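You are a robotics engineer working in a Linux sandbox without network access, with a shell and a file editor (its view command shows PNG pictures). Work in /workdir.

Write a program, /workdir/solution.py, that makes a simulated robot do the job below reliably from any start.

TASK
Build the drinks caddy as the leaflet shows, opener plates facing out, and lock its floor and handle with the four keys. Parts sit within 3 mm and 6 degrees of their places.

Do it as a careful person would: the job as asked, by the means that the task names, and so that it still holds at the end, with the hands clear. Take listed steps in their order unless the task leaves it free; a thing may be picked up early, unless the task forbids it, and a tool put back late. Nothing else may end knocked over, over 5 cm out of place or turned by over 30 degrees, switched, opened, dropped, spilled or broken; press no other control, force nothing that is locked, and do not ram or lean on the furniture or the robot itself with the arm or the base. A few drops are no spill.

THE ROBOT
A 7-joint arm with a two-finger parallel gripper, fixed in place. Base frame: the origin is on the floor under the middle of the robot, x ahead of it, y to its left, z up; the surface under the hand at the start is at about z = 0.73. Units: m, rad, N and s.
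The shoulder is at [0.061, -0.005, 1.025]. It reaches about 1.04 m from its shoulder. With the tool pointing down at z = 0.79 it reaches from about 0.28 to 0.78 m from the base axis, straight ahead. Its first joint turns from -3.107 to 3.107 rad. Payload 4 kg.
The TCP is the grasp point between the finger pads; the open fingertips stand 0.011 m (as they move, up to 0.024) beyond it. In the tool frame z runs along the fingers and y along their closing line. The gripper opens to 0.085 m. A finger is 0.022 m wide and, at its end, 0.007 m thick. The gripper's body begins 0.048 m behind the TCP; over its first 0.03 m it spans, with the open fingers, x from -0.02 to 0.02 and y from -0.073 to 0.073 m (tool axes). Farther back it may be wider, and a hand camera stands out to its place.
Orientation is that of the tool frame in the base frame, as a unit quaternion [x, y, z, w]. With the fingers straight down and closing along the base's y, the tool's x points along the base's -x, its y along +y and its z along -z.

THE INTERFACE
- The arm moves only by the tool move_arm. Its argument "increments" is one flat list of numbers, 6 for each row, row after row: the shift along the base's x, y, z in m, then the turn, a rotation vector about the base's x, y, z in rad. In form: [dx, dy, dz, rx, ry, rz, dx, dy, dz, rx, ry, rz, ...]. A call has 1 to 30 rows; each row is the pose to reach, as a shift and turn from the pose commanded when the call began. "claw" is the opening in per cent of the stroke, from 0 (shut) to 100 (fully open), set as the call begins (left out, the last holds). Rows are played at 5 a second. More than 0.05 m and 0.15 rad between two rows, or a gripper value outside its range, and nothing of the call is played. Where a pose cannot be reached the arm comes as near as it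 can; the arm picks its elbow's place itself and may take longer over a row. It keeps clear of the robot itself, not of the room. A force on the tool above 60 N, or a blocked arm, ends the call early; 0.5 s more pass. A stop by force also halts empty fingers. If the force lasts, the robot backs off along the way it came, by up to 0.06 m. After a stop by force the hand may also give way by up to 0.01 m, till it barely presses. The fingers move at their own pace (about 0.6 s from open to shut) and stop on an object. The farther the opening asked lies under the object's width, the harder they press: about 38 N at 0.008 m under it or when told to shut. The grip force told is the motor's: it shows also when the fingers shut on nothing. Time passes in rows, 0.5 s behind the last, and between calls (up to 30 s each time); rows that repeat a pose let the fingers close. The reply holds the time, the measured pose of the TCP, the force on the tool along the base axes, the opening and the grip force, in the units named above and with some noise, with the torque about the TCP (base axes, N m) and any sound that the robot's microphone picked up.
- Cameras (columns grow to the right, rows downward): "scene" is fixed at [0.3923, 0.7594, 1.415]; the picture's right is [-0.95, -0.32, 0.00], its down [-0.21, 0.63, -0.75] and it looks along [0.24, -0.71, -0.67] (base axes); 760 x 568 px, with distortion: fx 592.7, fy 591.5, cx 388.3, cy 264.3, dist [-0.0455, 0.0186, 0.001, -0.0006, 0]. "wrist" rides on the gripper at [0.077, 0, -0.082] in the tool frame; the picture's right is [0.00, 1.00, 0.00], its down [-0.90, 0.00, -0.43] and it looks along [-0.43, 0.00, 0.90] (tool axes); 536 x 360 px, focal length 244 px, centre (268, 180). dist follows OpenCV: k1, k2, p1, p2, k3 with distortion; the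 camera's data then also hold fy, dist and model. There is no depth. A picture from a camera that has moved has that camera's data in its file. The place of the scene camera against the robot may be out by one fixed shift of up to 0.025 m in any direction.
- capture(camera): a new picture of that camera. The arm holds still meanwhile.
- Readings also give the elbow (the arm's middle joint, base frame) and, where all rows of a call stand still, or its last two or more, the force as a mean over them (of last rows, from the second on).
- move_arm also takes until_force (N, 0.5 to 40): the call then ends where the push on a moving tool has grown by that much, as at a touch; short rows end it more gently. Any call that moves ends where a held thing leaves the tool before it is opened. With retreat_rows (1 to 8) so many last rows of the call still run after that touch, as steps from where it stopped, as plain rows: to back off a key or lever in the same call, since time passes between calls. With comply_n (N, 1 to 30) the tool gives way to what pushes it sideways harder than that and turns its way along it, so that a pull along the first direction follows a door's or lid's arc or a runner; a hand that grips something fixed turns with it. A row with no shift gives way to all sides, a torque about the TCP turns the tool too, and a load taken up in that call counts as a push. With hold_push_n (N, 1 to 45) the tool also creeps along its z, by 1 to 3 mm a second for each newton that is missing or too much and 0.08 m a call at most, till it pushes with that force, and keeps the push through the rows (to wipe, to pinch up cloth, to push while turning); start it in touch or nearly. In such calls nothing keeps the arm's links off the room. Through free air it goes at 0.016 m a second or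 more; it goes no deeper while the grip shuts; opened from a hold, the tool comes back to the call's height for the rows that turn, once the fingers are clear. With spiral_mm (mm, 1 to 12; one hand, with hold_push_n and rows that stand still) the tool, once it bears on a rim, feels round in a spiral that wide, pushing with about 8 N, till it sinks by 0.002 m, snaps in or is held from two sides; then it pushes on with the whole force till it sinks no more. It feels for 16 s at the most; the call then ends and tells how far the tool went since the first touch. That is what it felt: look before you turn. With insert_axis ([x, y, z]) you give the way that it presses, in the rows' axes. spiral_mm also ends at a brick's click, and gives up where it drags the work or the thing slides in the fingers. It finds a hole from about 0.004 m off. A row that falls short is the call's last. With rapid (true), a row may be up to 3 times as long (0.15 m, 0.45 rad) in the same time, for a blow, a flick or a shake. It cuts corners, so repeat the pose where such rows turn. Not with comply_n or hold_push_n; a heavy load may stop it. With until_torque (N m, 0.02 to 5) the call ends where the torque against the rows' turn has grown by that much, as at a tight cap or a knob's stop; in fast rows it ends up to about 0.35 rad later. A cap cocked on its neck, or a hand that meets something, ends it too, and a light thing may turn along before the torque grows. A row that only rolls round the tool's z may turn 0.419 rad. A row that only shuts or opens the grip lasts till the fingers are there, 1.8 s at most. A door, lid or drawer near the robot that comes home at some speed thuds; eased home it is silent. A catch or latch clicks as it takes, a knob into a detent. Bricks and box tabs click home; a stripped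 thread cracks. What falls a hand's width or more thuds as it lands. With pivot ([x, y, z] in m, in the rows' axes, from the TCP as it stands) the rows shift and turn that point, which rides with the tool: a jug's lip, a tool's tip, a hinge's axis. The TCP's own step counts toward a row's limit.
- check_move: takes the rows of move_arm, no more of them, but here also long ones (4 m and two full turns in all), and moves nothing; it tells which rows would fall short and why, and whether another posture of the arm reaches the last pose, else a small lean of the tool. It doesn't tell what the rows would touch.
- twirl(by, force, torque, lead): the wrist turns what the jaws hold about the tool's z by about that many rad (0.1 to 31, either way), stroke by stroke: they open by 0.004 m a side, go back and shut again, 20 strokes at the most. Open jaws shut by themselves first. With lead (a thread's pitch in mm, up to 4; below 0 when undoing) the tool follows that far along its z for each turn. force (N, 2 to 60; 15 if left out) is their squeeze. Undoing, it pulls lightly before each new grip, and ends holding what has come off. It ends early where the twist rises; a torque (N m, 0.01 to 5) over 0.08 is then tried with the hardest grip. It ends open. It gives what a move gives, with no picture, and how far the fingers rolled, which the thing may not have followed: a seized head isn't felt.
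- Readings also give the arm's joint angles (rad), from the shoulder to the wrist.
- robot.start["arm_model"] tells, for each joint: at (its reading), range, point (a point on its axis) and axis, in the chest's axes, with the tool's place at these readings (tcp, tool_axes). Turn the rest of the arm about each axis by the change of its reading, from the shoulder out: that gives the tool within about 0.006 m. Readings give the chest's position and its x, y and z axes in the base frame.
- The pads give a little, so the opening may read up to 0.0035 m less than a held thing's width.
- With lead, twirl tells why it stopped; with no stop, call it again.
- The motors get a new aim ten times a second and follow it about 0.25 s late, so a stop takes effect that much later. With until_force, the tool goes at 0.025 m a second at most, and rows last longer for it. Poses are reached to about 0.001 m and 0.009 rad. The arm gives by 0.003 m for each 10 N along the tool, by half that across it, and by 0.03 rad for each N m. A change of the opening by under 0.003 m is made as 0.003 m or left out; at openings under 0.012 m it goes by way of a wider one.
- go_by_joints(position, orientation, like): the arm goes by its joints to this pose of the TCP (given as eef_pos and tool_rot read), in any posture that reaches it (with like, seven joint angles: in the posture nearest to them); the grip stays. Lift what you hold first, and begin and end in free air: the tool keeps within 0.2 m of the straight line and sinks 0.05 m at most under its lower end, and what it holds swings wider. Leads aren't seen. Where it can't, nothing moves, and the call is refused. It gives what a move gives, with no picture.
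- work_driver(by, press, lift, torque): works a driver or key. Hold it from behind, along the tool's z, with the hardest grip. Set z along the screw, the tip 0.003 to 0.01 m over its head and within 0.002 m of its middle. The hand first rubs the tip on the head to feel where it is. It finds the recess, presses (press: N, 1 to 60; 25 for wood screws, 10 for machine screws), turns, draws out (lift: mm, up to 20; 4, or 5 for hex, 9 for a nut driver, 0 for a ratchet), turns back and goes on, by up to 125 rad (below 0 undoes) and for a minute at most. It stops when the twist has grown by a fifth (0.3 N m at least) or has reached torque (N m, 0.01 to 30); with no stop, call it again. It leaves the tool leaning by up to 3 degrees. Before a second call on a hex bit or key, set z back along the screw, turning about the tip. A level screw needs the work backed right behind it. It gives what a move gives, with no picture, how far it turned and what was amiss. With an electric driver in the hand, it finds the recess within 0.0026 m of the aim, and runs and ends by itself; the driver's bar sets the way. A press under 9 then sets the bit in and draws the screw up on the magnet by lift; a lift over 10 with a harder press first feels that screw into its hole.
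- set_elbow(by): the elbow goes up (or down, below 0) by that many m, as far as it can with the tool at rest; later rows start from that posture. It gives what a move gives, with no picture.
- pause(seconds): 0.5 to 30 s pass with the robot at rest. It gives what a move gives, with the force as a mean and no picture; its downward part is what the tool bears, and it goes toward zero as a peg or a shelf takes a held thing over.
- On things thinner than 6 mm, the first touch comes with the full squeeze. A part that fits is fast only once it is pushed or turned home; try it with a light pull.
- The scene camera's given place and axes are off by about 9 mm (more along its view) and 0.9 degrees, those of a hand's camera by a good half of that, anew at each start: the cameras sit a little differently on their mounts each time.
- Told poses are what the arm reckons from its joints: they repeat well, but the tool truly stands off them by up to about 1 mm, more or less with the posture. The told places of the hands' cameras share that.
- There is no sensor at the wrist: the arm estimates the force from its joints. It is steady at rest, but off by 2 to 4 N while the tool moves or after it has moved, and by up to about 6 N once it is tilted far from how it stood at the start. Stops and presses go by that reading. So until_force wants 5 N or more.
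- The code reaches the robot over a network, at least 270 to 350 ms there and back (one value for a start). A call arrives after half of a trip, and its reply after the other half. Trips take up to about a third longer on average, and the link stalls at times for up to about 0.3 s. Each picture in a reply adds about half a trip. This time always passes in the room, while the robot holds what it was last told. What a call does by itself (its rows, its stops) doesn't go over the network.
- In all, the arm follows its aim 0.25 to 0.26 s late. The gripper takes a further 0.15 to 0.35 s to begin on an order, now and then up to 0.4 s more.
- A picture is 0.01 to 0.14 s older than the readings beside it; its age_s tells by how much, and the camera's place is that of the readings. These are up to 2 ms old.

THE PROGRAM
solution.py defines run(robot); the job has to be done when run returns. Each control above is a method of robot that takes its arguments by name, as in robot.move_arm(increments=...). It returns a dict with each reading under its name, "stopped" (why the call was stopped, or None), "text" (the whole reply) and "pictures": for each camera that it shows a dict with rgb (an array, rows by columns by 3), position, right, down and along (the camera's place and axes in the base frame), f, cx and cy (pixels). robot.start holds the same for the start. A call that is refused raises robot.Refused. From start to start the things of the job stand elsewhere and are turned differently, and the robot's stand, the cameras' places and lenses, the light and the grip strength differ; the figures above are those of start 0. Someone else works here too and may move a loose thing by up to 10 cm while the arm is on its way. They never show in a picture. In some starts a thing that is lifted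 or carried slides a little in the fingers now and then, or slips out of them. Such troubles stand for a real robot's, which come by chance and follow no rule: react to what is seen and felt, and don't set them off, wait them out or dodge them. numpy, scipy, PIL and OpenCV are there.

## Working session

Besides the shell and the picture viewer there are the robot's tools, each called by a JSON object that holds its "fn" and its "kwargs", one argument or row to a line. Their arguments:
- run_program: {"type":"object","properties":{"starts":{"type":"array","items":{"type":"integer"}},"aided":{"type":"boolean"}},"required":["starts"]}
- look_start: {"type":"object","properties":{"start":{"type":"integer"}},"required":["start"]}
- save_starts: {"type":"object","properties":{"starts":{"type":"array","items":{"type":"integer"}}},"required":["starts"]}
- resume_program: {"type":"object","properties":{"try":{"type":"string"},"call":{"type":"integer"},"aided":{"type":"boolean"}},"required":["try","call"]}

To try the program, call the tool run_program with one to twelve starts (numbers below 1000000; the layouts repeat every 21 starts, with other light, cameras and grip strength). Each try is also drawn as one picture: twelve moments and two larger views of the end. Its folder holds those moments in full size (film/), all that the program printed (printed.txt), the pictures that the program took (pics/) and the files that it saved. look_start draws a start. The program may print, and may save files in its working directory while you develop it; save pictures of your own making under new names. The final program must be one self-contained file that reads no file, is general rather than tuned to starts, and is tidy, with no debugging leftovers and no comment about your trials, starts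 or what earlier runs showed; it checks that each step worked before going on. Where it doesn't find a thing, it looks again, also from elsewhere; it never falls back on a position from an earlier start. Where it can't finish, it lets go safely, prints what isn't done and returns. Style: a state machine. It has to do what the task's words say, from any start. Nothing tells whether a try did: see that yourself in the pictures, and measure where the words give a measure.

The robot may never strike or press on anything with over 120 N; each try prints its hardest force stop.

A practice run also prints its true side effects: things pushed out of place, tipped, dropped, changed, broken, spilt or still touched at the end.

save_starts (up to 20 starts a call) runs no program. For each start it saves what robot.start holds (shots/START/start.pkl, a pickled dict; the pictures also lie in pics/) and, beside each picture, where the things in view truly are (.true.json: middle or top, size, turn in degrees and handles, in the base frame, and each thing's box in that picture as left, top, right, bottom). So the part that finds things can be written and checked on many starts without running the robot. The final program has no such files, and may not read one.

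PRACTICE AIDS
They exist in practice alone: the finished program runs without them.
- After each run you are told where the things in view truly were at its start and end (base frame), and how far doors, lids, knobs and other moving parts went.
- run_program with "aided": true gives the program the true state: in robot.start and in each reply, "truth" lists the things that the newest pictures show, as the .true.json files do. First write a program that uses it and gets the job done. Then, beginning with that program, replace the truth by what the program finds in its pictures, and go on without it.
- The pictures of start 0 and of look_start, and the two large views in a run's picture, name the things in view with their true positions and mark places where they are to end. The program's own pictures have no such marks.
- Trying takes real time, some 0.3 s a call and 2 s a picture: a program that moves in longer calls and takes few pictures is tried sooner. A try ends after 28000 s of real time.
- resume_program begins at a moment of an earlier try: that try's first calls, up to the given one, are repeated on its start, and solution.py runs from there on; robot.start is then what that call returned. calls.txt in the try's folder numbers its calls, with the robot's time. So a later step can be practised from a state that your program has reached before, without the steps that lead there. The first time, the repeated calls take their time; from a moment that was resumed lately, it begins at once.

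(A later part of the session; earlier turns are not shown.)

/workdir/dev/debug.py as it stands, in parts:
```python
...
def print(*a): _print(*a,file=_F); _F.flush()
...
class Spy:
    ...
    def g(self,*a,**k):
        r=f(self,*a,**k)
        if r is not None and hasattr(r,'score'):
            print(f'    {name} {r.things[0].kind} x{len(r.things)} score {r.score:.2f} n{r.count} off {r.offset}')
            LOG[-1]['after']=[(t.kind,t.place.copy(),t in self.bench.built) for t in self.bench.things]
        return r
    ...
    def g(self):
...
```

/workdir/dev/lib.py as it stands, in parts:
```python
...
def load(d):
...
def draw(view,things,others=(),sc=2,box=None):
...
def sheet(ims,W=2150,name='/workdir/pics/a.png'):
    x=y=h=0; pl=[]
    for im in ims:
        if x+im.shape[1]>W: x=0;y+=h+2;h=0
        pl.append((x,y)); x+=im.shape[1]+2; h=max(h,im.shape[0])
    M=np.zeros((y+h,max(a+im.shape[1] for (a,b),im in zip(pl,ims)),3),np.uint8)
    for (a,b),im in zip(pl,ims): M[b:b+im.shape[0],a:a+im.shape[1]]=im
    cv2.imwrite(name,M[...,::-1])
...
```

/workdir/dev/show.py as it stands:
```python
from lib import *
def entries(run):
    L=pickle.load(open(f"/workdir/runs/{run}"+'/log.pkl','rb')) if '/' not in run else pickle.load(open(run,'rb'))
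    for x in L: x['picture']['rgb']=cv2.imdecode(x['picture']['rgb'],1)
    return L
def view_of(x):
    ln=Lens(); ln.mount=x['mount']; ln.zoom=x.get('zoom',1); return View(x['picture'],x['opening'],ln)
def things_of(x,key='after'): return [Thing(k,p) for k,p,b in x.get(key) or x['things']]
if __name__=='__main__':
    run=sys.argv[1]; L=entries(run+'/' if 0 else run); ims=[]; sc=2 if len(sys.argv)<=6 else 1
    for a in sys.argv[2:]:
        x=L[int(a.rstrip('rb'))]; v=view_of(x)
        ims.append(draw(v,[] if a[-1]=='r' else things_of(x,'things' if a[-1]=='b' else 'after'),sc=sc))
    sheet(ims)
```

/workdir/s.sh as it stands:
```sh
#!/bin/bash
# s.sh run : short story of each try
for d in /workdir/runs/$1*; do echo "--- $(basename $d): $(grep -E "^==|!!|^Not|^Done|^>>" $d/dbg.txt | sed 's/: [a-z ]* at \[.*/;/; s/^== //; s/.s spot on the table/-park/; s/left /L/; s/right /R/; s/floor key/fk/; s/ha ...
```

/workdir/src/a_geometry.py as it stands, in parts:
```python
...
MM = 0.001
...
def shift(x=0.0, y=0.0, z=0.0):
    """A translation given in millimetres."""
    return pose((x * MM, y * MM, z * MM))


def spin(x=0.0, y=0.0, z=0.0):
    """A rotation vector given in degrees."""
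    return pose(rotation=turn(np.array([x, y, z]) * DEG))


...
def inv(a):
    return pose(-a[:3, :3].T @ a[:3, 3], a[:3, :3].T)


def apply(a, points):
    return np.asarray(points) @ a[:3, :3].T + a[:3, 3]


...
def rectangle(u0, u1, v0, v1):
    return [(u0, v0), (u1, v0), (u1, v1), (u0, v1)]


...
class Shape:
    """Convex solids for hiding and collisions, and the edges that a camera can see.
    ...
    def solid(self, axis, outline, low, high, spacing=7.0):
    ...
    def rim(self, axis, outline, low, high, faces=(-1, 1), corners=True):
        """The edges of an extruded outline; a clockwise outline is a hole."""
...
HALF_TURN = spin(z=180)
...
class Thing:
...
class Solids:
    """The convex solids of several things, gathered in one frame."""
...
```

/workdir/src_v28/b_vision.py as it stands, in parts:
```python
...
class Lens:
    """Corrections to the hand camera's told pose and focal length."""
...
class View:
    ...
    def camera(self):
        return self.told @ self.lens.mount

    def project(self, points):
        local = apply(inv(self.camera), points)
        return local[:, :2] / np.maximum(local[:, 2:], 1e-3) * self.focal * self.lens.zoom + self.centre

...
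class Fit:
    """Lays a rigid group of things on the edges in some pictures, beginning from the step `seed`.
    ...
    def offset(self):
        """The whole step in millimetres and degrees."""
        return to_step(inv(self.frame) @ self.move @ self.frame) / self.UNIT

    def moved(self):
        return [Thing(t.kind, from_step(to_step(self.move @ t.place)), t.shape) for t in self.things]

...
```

View /workdir/pics/a.png

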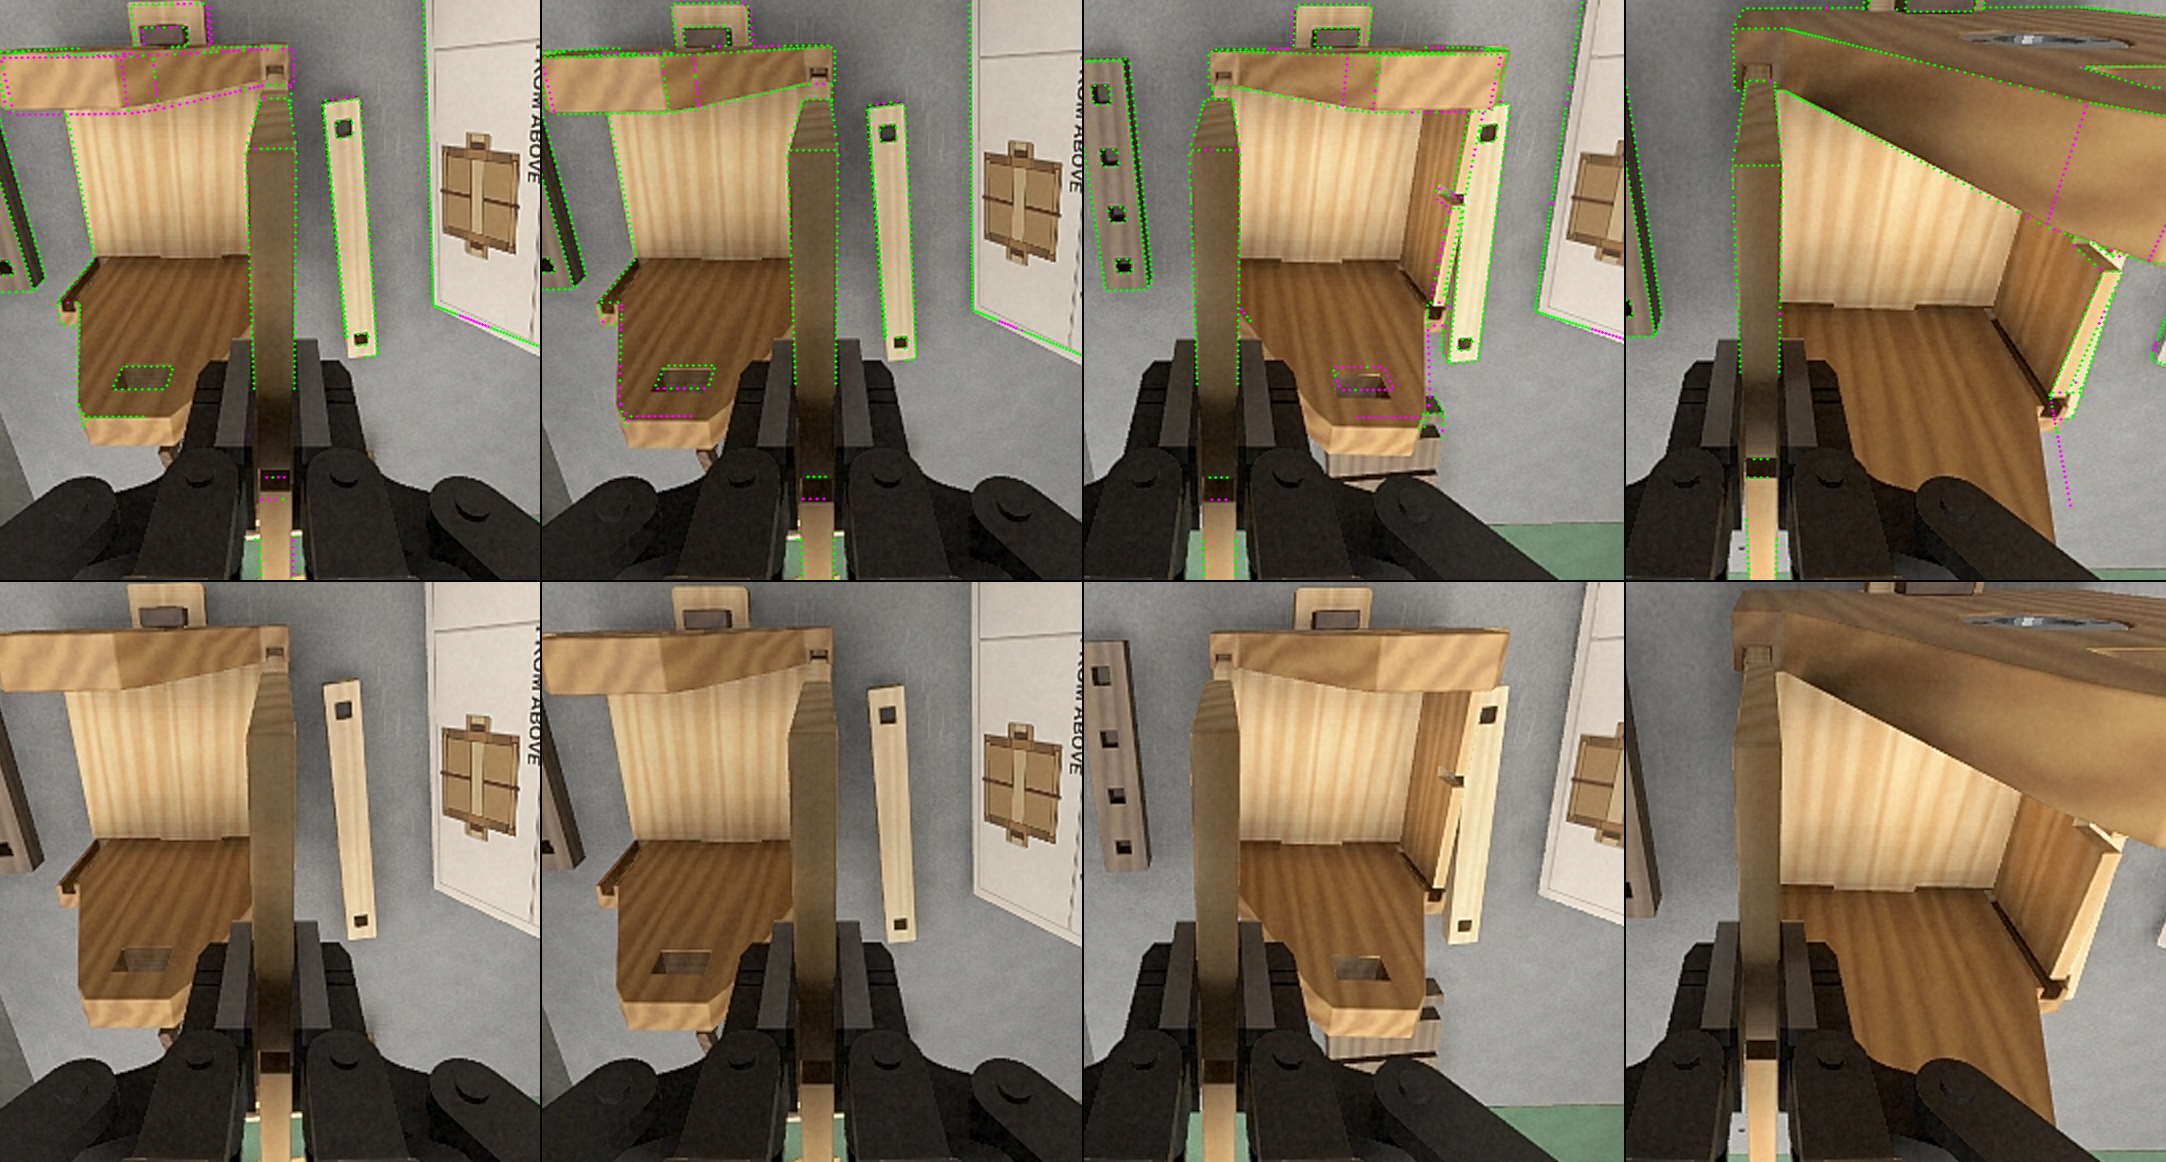

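```bash
cd /workdir/dev && cat > k16.py <<'E'
from show import *
ims=[]
for run in ('034_start313','034_start314','034_start316','034_start318'):
    L=entries(run)
    i=next(k for k,x in enumerate(L) if x['seat']=='near side' and x['state']=='align')
    for k in (i,i+1):
      x=L[k]; v=view_of(x); T=things_of(x); side=[t for t,e in zip(T,x['things']) if e[2] and t.kind=='side'][0]
      P=[v.project(apply(side.place,np.array([[0,s*75,40]])*MM))[0] for s in (1,-1)]; u=max(P,key=lambda p:p[1])
      if k==i: ims.append(draw(v,[],sc=6,box=(int(u[0])-44,int(u[1])-60,int(u[0])+44,int(u[1])+50)))
for run in ('034_start313','034_start314','034_start316','034_start318'):
    L=entries(run)
    i=next(k for k,x in enumerate(L) if x['seat']=='far side' and x['state']=='check')
    x=L[i]; v=view_of(x); ims.append(draw(v,[],sc=6,box=(224,250,312,360)))
sheet(ims,W=2170)
E
OMP_NUM_THREADS=1 python k16.py
```

```text
(no output)
```

View /workdir/pics/a.png

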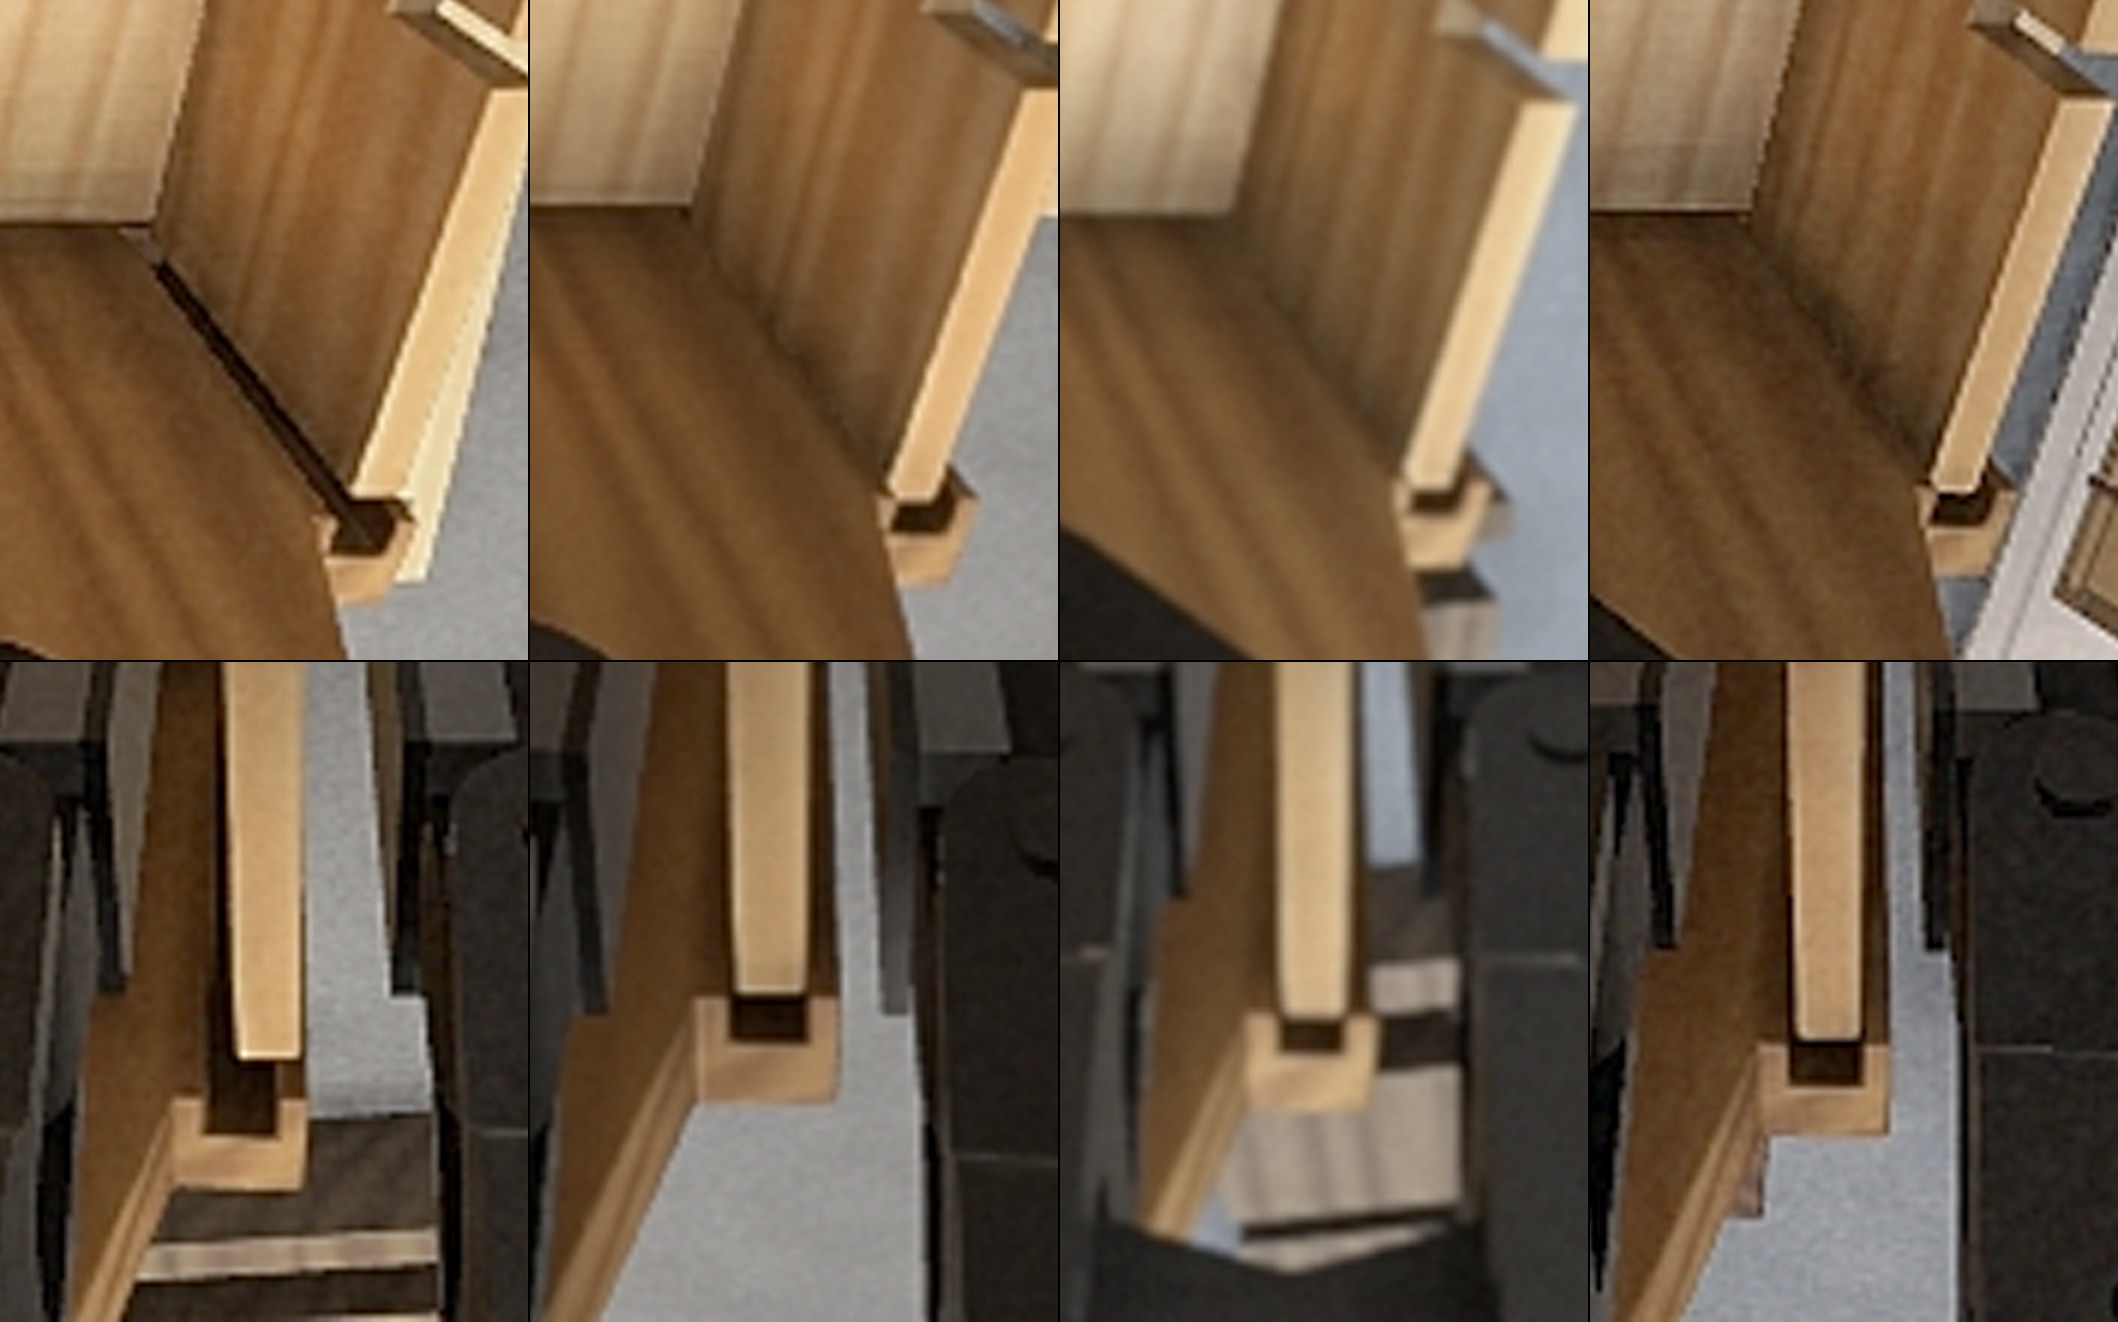

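```bash
cd /workdir && cat src/b_vision.py | sed -n '1,400p'; sed -n 300,320p src/f_job.py
```

```text
# ---------------------------------------------------------------- pictures and edge fitting

class Lens:
    """Corrections to the hand camera's told pose and focal length."""

    def __init__(self):
        self.mount, self.zoom = np.eye(4), 1.0


class View:
    """One picture of the hand camera; the fingers and any `held` things (in the tool's frame) hide a part of it."""

    def __init__(self, picture, opening, lens, held=()):
        self.rgb = picture["rgb"].astype(np.float32)
        axes = np.c_[picture["right"], picture["down"], picture["along"]]
        self.told = pose(picture["position"], Rotation.from_matrix(axes).as_matrix())
        self.tool = self.told @ inv(CAMERA_MOUNT)
        self.focal, self.centre = picture["f"], np.array([picture["cx"], picture["cy"]])
        self.hand = Thing("hand", self.tool, finger_shape(opening))
        self.blinds = Solids([self.hand] + [Thing(t.kind, self.tool @ t.place) for t in held])
        self.lens = lens

    @property
    def camera(self):
        return self.told @ self.lens.mount

    def project(self, points):
        local = apply(inv(self.camera), points)
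        return local[:, :2] / np.maximum(local[:, 2:], 1e-3) * self.focal * self.lens.zoom + self.centre

    def inside(self, pixels, border=3):
        size = np.array(self.rgb.shape[1::-1])
        return ((pixels > border) & (pixels < size - 1 - border)).all(1)

    def sees(self, points, others=None):
        eye = self.camera[:3, 3]
        seen = self.inside(self.project(points))
        seen[seen] = ~self.blinds.hide(points[seen], eye, 1.2 * MM)
        if others is not None:
            seen[seen] = ~others.hide(points[seen], eye, -0.4 * MM)
        return seen

    def read(self, pixels, image=None):
        """The picture's values at a two-dimensional array of pixel positions."""
        pixels = pixels.astype(np.float32)
        return cv2.remap(self.rgb if image is None else image, pixels[..., 0], pixels[..., 1],
                         cv2.INTER_LINEAR, borderMode=cv2.BORDER_REPLICATE)


class Samples:
    """Points on the visible edges of some things, with the picture's contrast across each."""

    STEP, GAMMA = 0.5, 2.4

    def __init__(self, view, things, others, reach, spacing=3.0):
        self.view, self.reach = view, reach
        play = (0.3 if len(things) > 1 else 0.1) * MM
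        eye = view.camera[:3, 3]
        points, runs, labels = [np.zeros((0, 3))], [np.zeros((0, 3))], [np.zeros(0, int)]
        for thing in things:
            local_eye = apply(inv(thing.place), eye)
            for a, b, face, other in thing.shape.edges:
                if max(face @ (local_eye - a), other @ (local_eye - a)) <= 0:
                    continue
                ends = apply(thing.place, [a, b])
                length = min(np.linalg.norm(np.subtract(*view.project(ends))), 400)
                if length > 4:
                    along = np.linspace(1.8 / length, 1 - 1.8 / length, max(int(length / spacing), 1))
                    points.append(ends[0] + along[:, None] * (ends[1] - ends[0]))
                    runs.append(np.tile((b - a) @ thing.place[:3, :3].T / np.linalg.norm(b - a), (len(along), 1)))
                    labels.append(np.full(len(along), len(labels)))
        points, runs, labels = np.vstack(points), np.vstack(runs), np.concatenate(labels)
        if things[0].kind == "hand":
            seen = view.inside(view.project(points))
        else:
            seen = view.sees(points, Solids(things))
            seen[seen] = ~others.hide(points[seen], eye, 0.2 * MM)
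        self.points, labels = points[seen], labels[seen]
        self.count = len(self.points)
        if not self.count:
            return
        self.pixels = view.project(self.points)
        tangent = view.project(self.points + runs[seen] * MM) - self.pixels
        tangent /= np.linalg.norm(tangent, axis=1, keepdims=True)
        self.normal = tangent[:, ::-1] * (1, -1)
        self.weight = 1 / np.maximum(np.bincount(labels)[labels] / 6, 1) / self._crowding(tangent, labels)
        self.play = play * view.focal / np.linalg.norm(self.points - eye, axis=1)
        self._scan(tangent)

    def _crowding(self, tangent, labels):
        """Parallel edges that lie close together in the picture disturb each other."""
        offset = self.pixels[None] - self.pixels[:, None]
        across = np.abs((offset * self.normal[:, None]).sum(2))
        along = np.abs((offset * tangent[:, None]).sum(2))
        near = (across < 2.8) & (along < 3) & (labels[None] != labels[:, None]) & (np.abs(tangent @ tangent.T) > 0.9)
        return np.where(near.any(1), 6.0, 1.0)

    def _scan(self, tangent):
        self.offsets = np.arange(-self.reach - 3, self.reach + 3.01, self.STEP)
        line = self.pixels[:, None] + self.offsets[None, :, None] * self.normal[:, None]
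        colour = sum(self.view.read(line + k * tangent[:, None]) for k in (-1.2, 0, 1.2)) / 3
        level = gaussian_filter1d(colour.mean(2), 2 / self.STEP, axis=1, mode="nearest")
        self.contrast = self._steepness(colour) / (level + 40)
        sharp = self._steepness(255 * (colour / 255) ** self.GAMMA)
        left, middle, right = sharp[:, :-2], sharp[:, 1:-1], sharp[:, 2:]
        peak = (middle > left) & (middle >= right) & (self.contrast[:, 1:-1] > 0.022)
        self.peak_at = self.offsets[1:-1] + self.STEP * 0.5 * (left - right) / np.minimum(left - 2 * middle + right, -1e-6)
        self.peak_size = np.where(peak, np.minimum(self.contrast[:, 1:-1] / 0.09, 1.0), 0)

    def _steepness(self, colour):
        slope = gaussian_filter1d(colour, 0.7 / self.STEP, axis=1, order=1, mode="nearest") / self.STEP
        return np.linalg.norm(2 * slope - slope.mean(2, keepdims=True), axis=2) / np.sqrt(3)

    def camera_motion(self):
        """Pixels of movement across the edges for a movement of the points in the camera's frame."""
        local = apply(inv(self.view.camera), self.points)
        scale = self.view.focal / local[:, 2:]
        return local, np.c_[self.normal, -(self.normal * local[:, :2]).sum(1) / local[:, 2]] * scale

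    def motion(self, frame):
        """The same for a step (shift and turn) of the things in the axes of `frame`."""
        gradient = self.camera_motion()[1] @ self.view.camera[:3, :3].T @ frame[:3, :3]
        return np.c_[gradient, np.cross(apply(inv(frame), self.points), gradient)]

    def lens_motion(self):
        """The same for a step of the camera on its mount and a change of its focal length."""
        local, gradient = self.camera_motion()
        return np.c_[-gradient, -np.cross(local, gradient), ((self.pixels - self.view.centre) * self.normal).sum(1)]

    def match(self, predicted, width):
        """For each sample the edge nearest to its predicted offset, and the trust in it."""
        trust = self.peak_size * np.exp(-0.5 * (self.peak_at - predicted[:, None]) ** 2 / (width ** 2 + self.play[:, None] ** 2))
        best = trust.argmax(1)
        rows = np.arange(self.count)
        return self.peak_at[rows, best], trust[rows, best]

    def votes(self, motion, steps):
        """How well each of many steps lays the samples on edges."""
        support = np.minimum(self.contrast / 0.09, 1.0)
        support = support - 0.5 * gaussian_filter1d(support, 2.5 / self.STEP, axis=1, mode="nearest")
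        index = np.rint((motion @ steps.T - self.offsets[0]) / self.STEP).astype(int)
        index = np.clip(index, 0, len(self.offsets) - 1)
        return np.sqrt(self.weight) @ np.take_along_axis(support, index, 1)


def solve(groups, motions, prior, start, widths):
    """Robust least squares for a step that lays the samples on the picture's edges.

    `prior` holds the step's standard deviations, `start` the part of it already taken."""
    step = np.zeros(len(prior))
    for width in widths:
        normal = np.diag(1 / prior ** 2)
        right = -start / prior ** 2
        for group, motion in zip(groups, motions):
            found, trust = group.match(motion @ step, width)
            weighted = motion.T * (trust * group.weight / (0.25 ** 2 + 4 * group.play ** 2))
            normal = normal + weighted @ motion
            right = right + weighted @ found
        step = np.linalg.solve(normal, right)
    return step


class Fit:
    """Lays a rigid group of things on the edges in some pictures, beginning from the step `seed`.

    `prior` gives how far the group may be off, in the axes of `frame` (mm and degrees);
    `search` maps up to three of these six freedoms to a range that is tried throughout."""

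    UNIT = np.array([MM] * 3 + [DEG] * 3)

    def __init__(self, views, things, others, frame, prior, search=None, seed=(0,) * 6):
        self.views, self.things, self.others, self.frame = views, things, others, frame
        self.score, self.count, self.move = 0.0, 0, np.eye(4)
        self._advance(np.array(seed) * self.UNIT)
        if search:
            self._search(search)
        taken = np.zeros(6)
        for widths in ((1.5, 1.2, 1.0), (0.9, 0.7, 0.6, 0.6)):
            groups = self._sample(3)
            if not groups:
                return
            motions = [g.motion(self.move @ frame) for g in groups]
            step = solve(groups, motions, np.array(prior) * self.UNIT, taken, widths)
            taken += step
            self._advance(step)
        hits = [g.match(m @ step, 0.8)[1] > 0.2 for g, m in zip(groups, motions)]
        weights = np.sqrt(np.concatenate([g.weight for g in groups]))
        self.count = len(weights)
        self.score = weights @ np.concatenate(hits) / (weights.sum() + 1)

    @property
    def offset(self):
        """The whole step in millimetres and degrees."""
        return to_step(inv(self.frame) @ self.move @ self.frame) / self.UNIT

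    def moved(self):
        return [Thing(t.kind, from_step(to_step(self.move @ t.place)), t.shape) for t in self.things]

    def adopt(self):
        """Moves things that stand on the table to their new places, at the heights they had."""
        for thing, moved in zip(self.things, self.moved()):
            step = step_between(thing.place, moved.place) * (1, 1, 0, 0, 0, 1)
            thing.place = from_step(to_step(stepped(thing.place, step)))

    def _advance(self, step):
        self.move = self.move @ self.frame @ from_step(step) @ inv(self.frame)

    def _sample(self, reach, spacing=3.0):
        groups = [Samples(view, self.moved(), self.others, reach, spacing) for view in self.views]
        return [g for g in groups if g.count]

    def _search(self, search):
        groups, frame = self._sample(1, 5.0), self.move @ self.frame
        if not groups:
            return
        speed = np.percentile(np.abs(np.vstack([g.motion(frame) for g in groups])), 90, axis=0) * self.UNIT
        spans = {axis: span * speed[axis] for axis, span in search.items()}
        lines = [np.linspace(-span, span, 2 * int(np.clip(np.ceil(spans[axis]), 1, 12)) + 1) * self.UNIT[axis]
                 for axis, span in search.items()]
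        steps = np.zeros((np.prod([len(line) for line in lines]), 6))
        steps[:, list(search)] = np.stack(np.meshgrid(*lines), -1).reshape(-1, len(lines))
        groups = self._sample(int(min(sum(spans.values()), 45)) + 1, 5.0)
        self._advance(steps[sum(g.votes(g.motion(frame), steps) for g in groups).argmax()])


def fit_on_table(views, things, others, seeds=((0,) * 6,)):
    """The best fit of things that can only have slid and turned on the table."""
    frame, others = levelled(things[0].place), Solids(others)
    prior = [4, 4, 0.1 if things[0].kind == "key" else 0.5, 0.03, 0.03, 3]
    fits = [Fit(views, things, others, frame, prior, search, seed) for seed in seeds for search in (None, {0: 6, 1: 6, 5: 4})]
    return max(fits, key=lambda fit: fit.score - 0.04 * (fit is not fits[0]))


def calibrate(views, floor, others):
    """Corrects the views' lens and the floor's place together; returns the share of edges met."""
    prior = np.r_[np.array([5, 5, 9, 1, 1, 1]) * Fit.UNIT, 0.005, np.array([30, 30, 0.15, 0.05, 0.05, 10]) * Fit.UNIT]
    lens, others = views[0].lens, Solids(others)
    total = np.r_[to_step(lens.mount), lens.zoom - 1, np.zeros(6)]
    for reach, widths in ((12, (6, 5, 4, 3)), (6, (3, 2, 1.5)), (3, (1.2, 0.8)), (3, (0.7, 0.6, 0.6))):
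        groups = [g for g in (Samples(view, [floor], others, reach) for view in views) if g.count]
        motions = [np.c_[g.lens_motion(), g.motion(floor.place)] for g in groups]
        step = solve(groups, motions, prior, total, widths)
        total += step
        floor.place = floor.place @ from_step(step[7:])
        lens.mount, lens.zoom = from_step(total[:6]), 1 + total[6]
    floor.place = levelled(floor.place)
    return np.mean(np.concatenate([g.match(m @ step, 0.8)[1] > 0.2 for g, m in zip(groups, motions)]))


def centre_fingers(views):
    """Shifts the lens sideways so that the fingers are seen where they are."""
    fits = [Fit([view], [view.hand], None, view.tool, [0.01, 3, 0.01, 0.01, 0.01, 0.01], {1: 3}) for view in views]
    views[0].lens.mount = shift(-np.median([fit.offset[1] for fit in fits])) @ views[0].lens.mount

    def entered(self, depth):
        """Whether the held part's leading points have come that far along their way in."""
        start, home = self.way()[-2:]
        run = (home[:3, 3] - start[:3, 3]) / np.linalg.norm(home[:3, 3] - start[:3, 3])
        gone = (apply(self.arm.tool, self.leads()) - apply(self.tool_for(start), self.leads())) @ run / MM
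        print("    gone", gone, "of", round(depth, 1))
        return gone.min() > depth

    # ------------------------------------------------------------ states

    def begin(self):
        self.arm.move(raised(self.arm.tool, max(1.04 - self.arm.tool[2, 3], 0) / MM))
        self.arm.swing_to(overhead(*TOURS[0][0][0]))
        return self.search

    def search(self):
        """Looks the table over, from other spots each time that something stays unseen."""
        spots, tilt = TOURS[self.searches % len(TOURS)]
        self.look_over(spots, tilt=tilt)
        self.searches += 1
```

```bash
cd /workdir/dev && sed -n '/^class Shape/,/^def floor_shape/p' ../src/a_geometry.py; cat > k17.py <<'E'
from lib import *
out=[]
for f in sorted(glob.glob('/workdir/runs/0[23]*/log.pkl')):
    d=f.split('/')[-2]
    if d[:3]<'024': continue
    try: L=pickle.load(open(f,'rb'))
    except Exception: continue
    for i,x in enumerate(L):
        if x.get('seat') in('far side','near side') and x['state'] in('check','insert','align'):
            if x['state']=='align' and (i+1>=len(L) or L[i+1]['state']=='align'): continue
            out.append(dict(x,run=d,i=i))
pickle.dump(out,open('sides.pkl','wb')); print(len(out),sum(x['state']=='check' for x in out))
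E
python k17.py
```

```text
class Shape:
    """Convex solids for hiding and collisions, and the edges that a camera can see.

    Outlines are in millimetres, counter-clockwise in the two axes that follow `axis`."""

    def __init__(self):
        self.solids, self.edges = [], []

    @staticmethod
    def _lift(axis, flat, height):
        return np.roll(np.r_[height, flat], axis)

    def solid(self, axis, outline, low, high, spacing=7.0):
        ring = cv2.convexHull(np.array(outline, np.float32))[:, 0].astype(float)
        up = self._lift(axis, (0, 0), 1.0)
        planes, points = [np.r_[up, high * MM], np.r_[-up, -low * MM]], []
        for a, b in zip(ring, np.roll(ring, -1, 0)):
            normal = np.array([b[1] - a[1], a[0] - b[0]]) / np.linalg.norm(b - a)
            planes.append(np.r_[self._lift(axis, normal, 0), normal @ a * MM])
            for p, q in (((a, low), (b, low)), ((a, high), (b, high)), ((a, low), (a, high))):
                p, q = self._lift(axis, *p), self._lift(axis, *q)
                points.append(np.linspace(p, q, int(np.linalg.norm(q - p) / spacing) + 2) * MM)
        self.solids.append((np.array(planes), np.vstack(points)))
        return self

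    def edge(self, a, b, face, other):
        self.edges.append((np.array(a) * MM, np.array(b) * MM, face, other))
        return self

    def rim(self, axis, outline, low, high, faces=(-1, 1), corners=True):
        """The edges of an extruded outline; a clockwise outline is a hole."""
        ring = np.array(outline, float)
        up = self._lift(axis, (0, 0), 1.0)
        runs = np.roll(ring, -1, 0) - ring
        normals = [self._lift(axis, np.array([r[1], -r[0]]) / np.linalg.norm(r), 0) for r in runs]
        for k, a in enumerate(ring):
            for face in faces:
                level = high if face > 0 else low
                self.edge(self._lift(axis, a, level), self._lift(axis, a + runs[k], level), face * up, normals[k])
            bend = np.cross(normals[k - 1], normals[k]) @ up
            if corners and bend > 0.25:
                self.edge(self._lift(axis, a, low), self._lift(axis, a, high), normals[k - 1], normals[k])
        return self

    def hole(self, axis, outline, low, high):
        return self.rim(axis, outline[::-1], low, high, corners=False)

    def block(self, axis, outline, low, high):
        return self.solid(axis, outline, low, high).rim(axis, outline, low, high)


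def floor_shape():
285 84
```

```bash
cd /workdir/dev && cat > k18.py <<'E'
from lib import *
S=pickle.load(open('sides.pkl','rb'))
MOUTH=Shape().solid(2,rectangle(-9,9,-8,8),-1,0).rim(2,[(-9,-8),(9,-8),(9,8),(-9,8),(-9,4.4),(-0.5,4.4),(-0.5,-4.4),(-9,-4.4)],-1,0,(1,),False)
def vw(x):
    ln=Lens(); ln.mount=x['mount']; ln.zoom=x['zoom']; return view_of(x['picture'],x['opening'],ln)
if __name__=='__main__':
  ims=[]
  for x in S:
    if x['state']!='check': continue
    v=vw(x); E=x.get('after') or x['things']; T=[Thing(k,p) for k,p,b in E]; fl=T[0]; side=T[x['part']]
    sg=-1 if x['seat']=='far side' else 1
    side.place=fl.place@(HALF_TURN if sg<0 else np.eye(4))@shift(0,72,24)@spin(z=90)
    oth=Solids([t for t in T if t is not side])
    fs=Fit([v],[side],oth,side.place,[2,2,0.5,0.3,1,1.5],{0:4,5:3}); sp=fs.moved()[0].place
    o=f"{x['run'][2:]} {x['seat'][:3]} {fs.score:.2f}"
    for e in [t for t,q in zip(T,E) if q[2] and t.kind=='end']:
        y=np.sign((inv(e.place)@side.place)[1,3]); g=Thing('mouth',e.place@shift(0,72*y,100),MOUTH)
        f=Fit([v],[g],Solids([t for t in T if t is not e and t is not side]),g.place,[3,3,0.3,0.1,0.1,1],{0:7,1:4}); gp=f.moved()[0].place
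        c=apply(inv(gp)@sp,np.array([(0,75,72),(0,-75,72)])*MM)/MM; c=c[np.abs(c[:,0]).argmin()]
        o+=f" | {f.score:.2f} n{f.count:2d} in{c[0]+9:5.1f} out{c[1]*y:5.1f}"
    print(o)
E
OMP_NUM_THREADS=1 python k18.py | sed 's/_start/ /' | paste - - | cut -c1-170
```

```text
4 138 far 0.96 | 0.75 n55 in  6.8 out  0.4 | 0.96 n25 in  4.3 out  0.2	4 138 nea 0.97 | 0.83 n55 in  5.3 out  0.7 | 0.96 n25 in  6.4 out  0.2
4 139 far 0.89 | 0.96 n27 in  5.3 out  0.5 | 0.45 n62 in  2.2 out -0.0	4 139 nea 0.97 | 0.96 n27 in  6.5 out  0.3 | 0.88 n60 in  3.7 out  0.4
4 140 far 0.96 | 0.90 n60 in  6.7 out -0.2 | 0.94 n16 in  5.1 out  0.3	4 140 nea 0.93 | 0.86 n59 in  6.4 out -0.2 | 0.94 n17 in  5.7 out  0.2
4 141 far 0.99 | 0.96 n27 in  5.0 out  0.3 | 0.82 n60 in  6.5 out  0.5	4 141 nea 0.98 | 0.96 n27 in  6.4 out -0.2 | 0.88 n62 in  5.6 out -0.3
4 142 far 0.91 | 0.79 n63 in  7.9 out  0.5 | 0.93 n27 in  5.0 out  0.5	4 142 nea 0.92 | 0.78 n66 in  7.8 out  0.1 | 0.96 n27 in  5.7 out  0.1
4 143 far 0.97 | 0.84 n60 in  6.9 out  0.3 | 0.96 n27 in  3.8 out  0.3	4 143 nea 0.89 | 0.78 n60 in  5.0 out -0.1 | 0.90 n27 in  5.9 out  0.0
4 144 far 0.96 | 0.96 n25 in  6.3 out -0.1 | 0.88 n55 in  7.5 out -0.4	4 144 nea 0.98 | 0.96 n25 in  6.8 out  0.2 | 0.93 n59 in  5.0 out -0.2
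4 145 far 0.98 | 0.71 n55 in  7.0 out -0.3 | 0.96 n25 in  4.7 out  0.1	4 145 nea 0.97 | 0.87 n55 in  6.6 out -0.1 | 0.96 n23 in  5.7 out -0.2
4 147 far 0.83 | 0.69 n62 in  6.3 out  0.3 | 0.96 n24 in  4.1 out  0.3	8 149 far 0.95 | 0.88 n54 in  7.5 out -0.2 | 0.96 n25 in  4.4 out  0.5
8 149 nea 0.97 | 0.83 n54 in  4.9 out  0.5 | 0.96 n25 in  5.6 out -0.3	8 150 far 0.95 | 0.76 n59 in  6.7 out -0.5 | 0.96 n25 in  4.6 out -0.3
8 150 nea 0.96 | 0.95 n59 in  4.6 out  0.1 | 0.96 n26 in  6.4 out  0.7	8 151 far 0.96 | 0.77 n59 in  7.6 out  0.6 | 0.96 n26 in  4.3 out  0.7
8 151 nea 0.86 | 0.81 n59 in  7.5 out  0.1 | 0.96 n26 in  5.9 out  0.4	8 152 far 0.85 | 0.70 n68 in  6.6 out  1.1 | 0.96 n27 in  5.2 out  0.1
8 152 nea 0.96 | 0.88 n59 in  5.2 out  0.4 | 0.80 n14 in  6.3 out -0.5	8 153 far 0.99 | 0.69 n62 in  5.3 out  0.4 | 0.96 n27 in  3.9 out  0.4
8 153 nea 0.95 | 0.87 n62 in  4.7 out  0.3 | 0.96 n27 in  5.9 out -0.5	8 154 far 0.98 | 0.96 n27 in  4.1 out  0.0 | 0.75 n66 in  6.1 out  0.3
8 154 nea 0.93 | 0.96 n27 in  5.1 out -0.4 | 0.87 n66 in  6.1 out -0.4	8 155 far 0.94 | 0.72 n62 in  7.4 out  0.2 | 0.96 n27 in  4.2 out  0.1
8 155 nea 0.95 | 0.91 n62 in  4.2 out  0.2 | 0.93 n27 in  7.3 out -0.3	8 156 far 0.95 | 0.77 n62 in  6.2 out  0.2 | 0.96 n27 in  4.7 out  0.3
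8 156 nea 0.99 | 0.77 n62 in  4.2 out  0.3 | 0.96 n27 in  6.3 out -0.1	8 157 far 0.93 | 0.96 n27 in  5.5 out  0.4 | 0.62 n62 in  4.4 out -0.2
8 157 nea 0.90 | 0.71 n62 in  4.8 out -0.6 | 0.96 n24 in  6.6 out  0.1	9 200 far 0.97 | 0.83 n62 in  6.5 out -0.0 | 0.96 n27 in  5.4 out -0.0
9 200 nea 0.94 | 0.76 n63 in  7.1 out -0.3 | 0.96 n23 in  3.3 out -0.1	9 201 far 0.92 | 0.86 n68 in  5.4 out  0.1 | 0.96 n27 in  5.8 out  0.2
9 201 nea 0.99 | 0.80 n68 in  4.9 out -0.5 | 0.82 n27 in  6.1 out  0.3	9 204 far 0.98 | 0.96 n27 in  4.5 out  0.2 | 0.87 n62 in  6.4 out  0.8
1 302 far 0.94 | 0.83 n62 in  6.6 out  0.4 | 0.96 n27 in  3.9 out  0.2	1 302 nea 0.88 | 0.88 n63 in  5.8 out  0.0 | 0.85 n27 in  5.8 out -0.1
2 210 far 0.92 | 0.59 n59 in  2.3 out  0.4 | 0.96 n25 in  4.2 out  0.4	2 210 nea 0.98 | 0.88 n59 in  5.1 out  0.9 | 0.92 n26 in  6.4 out -0.3
2 211 far 0.93 | 0.96 n26 in  5.5 out -0.1 | 0.81 n59 in  7.0 out -0.6	2 211 nea 0.98 | 0.96 n27 in  6.4 out -0.0 | 0.88 n60 in  6.8 out  0.6
2 213 far 0.97 | 0.80 n60 in  7.4 out -0.5 | 0.96 n26 in  4.1 out -0.2	2 213 nea 0.94 | 0.70 n62 in  3.3 out  0.0 | 0.96 n26 in  6.0 out  0.3
2 216 far 0.96 | 0.96 n25 in  3.5 out  0.5 | 0.35 n59 in  1.1 out  0.4	2 216 nea 0.95 | 0.96 n23 in  5.3 out -0.2 | 0.75 n57 in  6.1 out  0.3
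2 217 far 0.90 | 0.96 n23 in  4.4 out  0.4 | 0.57 n55 in  7.1 out  0.1	2 217 nea 0.91 | 0.96 n25 in  5.8 out  0.1 | 0.94 n55 in  5.1 out -0.3
3 212 far 0.97 | 0.96 n26 in  5.8 out  0.1 | 0.77 n59 in  6.8 out -0.5	3 212 nea 0.98 | 0.92 n26 in  5.2 out -0.4 | 0.69 n57 in  7.6 out  0.7
3 214 far 0.96 | 0.96 n26 in  4.3 out  0.1 | 0.88 n59 in  6.9 out -0.4	3 214 nea 0.99 | 0.96 n27 in  5.5 out -0.5 | 0.86 n60 in  7.6 out  0.6
3 215 far 0.92 | 0.85 n62 in  6.3 out  0.2 | 0.96 n27 in  4.7 out  0.2	3 215 nea 0.99 | 0.79 n62 in  7.5 out  0.3 | 0.96 n26 in  3.6 out -0.2
3 219 far 0.82 | 0.96 n25 in  2.7 out -0.0 | 0.54 n55 in  0.5 out  2.1	3 219 nea 0.98 | 0.96 n25 in  3.6 out  0.3 | 0.80 n54 in  3.8 out -0.6
3 220 far 0.94 | 0.96 n25 in  5.9 out -0.6 | 0.70 n55 in  5.2 out -0.7	3 221 far 0.86 | 0.81 n59 in  5.5 out  0.9 | 0.96 n26 in  4.5 out  0.2
3 221 nea 0.98 | 0.78 n59 in  5.4 out  0.6 | 0.96 n26 in  5.3 out  0.3	3 222 far 0.98 | 0.92 n60 in  6.5 out  0.1 | 0.96 n23 in  5.5 out  0.3
3 222 nea 0.98 | 0.87 n61 in  5.6 out -0.1 | 0.92 n25 in  5.6 out -0.0	4 311 far 0.92 | 0.69 n57 in  6.8 out -0.1 | 0.96 n25 in  5.6 out  0.4
4 311 nea 0.96 | 0.74 n59 in  4.8 out  0.2 | 0.96 n25 in  7.2 out  0.0	4 312 far 0.85 | 0.96 n23 in  5.1 out  0.5 | 0.80 n59 in  6.8 out  0.2
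4 312 nea 0.87 | 0.96 n27 in  5.9 out -0.3 | 0.77 n60 in  6.2 out  0.5	4 313 far 0.98 | 0.65 n62 in  3.7 out  0.4 | 0.96 n27 in -1.2 out  3.3
4 313 nea 0.66 | 0.96 n62 in  7.2 out -0.0 | 0.39 n27 in  7.0 out -5.3	4 313 nea 0.75 | 0.95 n20 in  9.6 out -0.0 | 0.62 n20 in  4.0 out -8.6
4 314 far 0.98 | 0.86 n72 in  5.7 out -0.5 | 0.96 n27 in  4.5 out  0.2	4 314 nea 0.99 | 0.78 n65 in  3.9 out -0.4 | 0.96 n27 in  5.8 out -0.2
4 316 far 0.95 | 0.96 n25 in  5.1 out  0.2 | 0.86 n54 in  6.8 out -0.2	4 316 nea 0.90 | 0.96 n25 in  5.3 out -0.1 | 0.79 n54 in  6.5 out  0.1
4 318 far 0.99 | 0.71 n60 in  3.5 out  0.4 | 0.96 n26 in  4.6 out  0.3	4 318 nea 0.99 | 0.86 n60 in  4.4 out -0.0 | 0.92 n26 in  6.7 out  0.1
4 319 far 0.98 | 0.96 n26 in  4.1 out  0.5 | 0.79 n57 in  6.9 out -0.5	4 319 nea 0.95 | 0.96 n26 in  5.6 out -0.2 | 0.86 n59 in  6.0 out -0.1
4 320 far 0.98 | 0.96 n27 in  4.6 out  0.0 | 0.85 n60 in  6.8 out -0.1	4 320 nea 0.91 | 0.87 n22 in  7.3 out -0.2 | 0.78 n53 in  5.0 out -0.2
4 321 far 0.91 | 0.96 n27 in  4.6 out  0.4 | 0.54 n62 in  2.3 out  0.6	4 321 nea 0.97 | 0.96 n27 in  5.1 out  0.1 | 0.89 n60 in  7.0 out -0.4
```

```bash
cd /workdir/dev && cat > k19.py <<'E'
from k18 import *
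rows=[]
for x in S:
    if x['state']!='align': continue
    v=vw(x); E=x.get('after') or x['things']; T=[Thing(k,p) for k,p,b in E]; fl=T[0]; side=T[x['part']]
    sg=-1 if x['seat']=='far side' else 1
    o=f"{x['run'][2:]} {x['i']} {x['seat'][:3]}"; r=[]
    ends=sorted([t for t,q in zip(T,E) if q[2] and t.kind=='end'],key=lambda t:np.linalg.norm(t.place[:2,3]-v.camera[:2,3]))
    for e in ends:
      y0=np.sign((inv(e.place)@side.place)[1,3])
      for y in (y0,-y0):
        g=Thing('mouth',e.place@shift(0,72*y,100),MOUTH)
        f=Fit([v],[g],Solids([t for t in T if t is not e]),g.place,[3,3,0.3,0.1,0.1,1],{0:5,1:4})
        o+=f" | {f.score:.2f} n{f.count:2d} x{f.offset[0]:5.1f} y{f.offset[1]*y0:5.1f}"; r.append((f.score,f.count,f.offset[0],f.offset[1]*y0))
    rows.append(r)
    if '313' in x['run'] and x['i']<63 or '219' in x['run']: print(o)
R=np.array(rows)
for k in range(4):
    ok=R[:,k,0]>0.7; print(k,ok.mean().round(2),'x',np.percentile(R[ok,k,2],[2,25,50,75,98]) if ok.any() else '','y',np.percentile(R[ok,k,3],[2,25,50,75,98]) if ok.any() else '')
E
OMP_NUM_THREADS=1 python k19.py; cd ..; ./s.sh 033_start219 500
```

```text
3_start219 50 far | 0.83 n36 x  0.8 y  0.6 | 0.34 n41 x  1.3 y -0.5 | 0.00 n 0 x  0.0 y  0.0 | 0.78 n22 x  2.0 y -2.0
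3_start219 56 nea | 0.97 n37 x  0.1 y  0.3 | 0.52 n42 x  1.3 y -1.9 | 0.00 n 0 x  0.0 y -0.0 | 0.74 n22 x  3.0 y -0.6
4_start313 46 far | 0.91 n37 x -1.0 y  0.4 | 0.36 n46 x  1.0 y  3.0 | 0.00 n 0 x  0.0 y -0.0 | 0.76 n24 x  1.0 y -1.2
4_start313 48 far | 0.84 n37 x -0.1 y  0.6 | 0.26 n46 x  0.5 y  2.4 | 0.00 n 0 x  0.0 y  0.0 | 0.72 n24 x  1.1 y -1.6
4_start313 50 far | 0.97 n36 x -0.2 y  0.5 | 0.35 n46 x  0.6 y  3.0 | 0.00 n 0 x -0.0 y  0.0 | 0.76 n24 x  1.3 y -1.9
4_start313 56 far | 0.89 n36 x  0.1 y  0.6 | 0.33 n46 x  0.2 y -0.6 | 0.00 n 0 x -0.0 y  0.0 | 0.72 n24 x  1.5 y -2.0
4_start313 62 nea | 0.84 n36 x -0.0 y  0.4 | 0.41 n47 x  0.3 y  0.0 | 0.00 n 0 x -0.0 y -0.0 | 0.64 n24 x -1.9 y -0.1
0 0.92 x [-1.61 -0.5  -0.2  -0.04  1.73] y [-0.59  0.05  0.43  0.78  1.63]
1 0.0 x  y 
2 0.0 x  y 
3 0.76 x [-1.02  0.16  1.12  2.3   3.19] y [-1.94 -0.66 -0.21  0.46  3.7 ]
--- 033_start219: key-park; floor's site; Lend; !! DROPPED end !! carry : arm did not get to its pose (dropped) Lend; Rend; Lfk; Rfk; far side; near side; cross; !! DROPPED cross !! carry : arm did not get to its pose (dropped) cross-park; !! leave : cross is not where it was  2 !! list_things : key is not to be seen >> stuck: key is not to be seen 
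```

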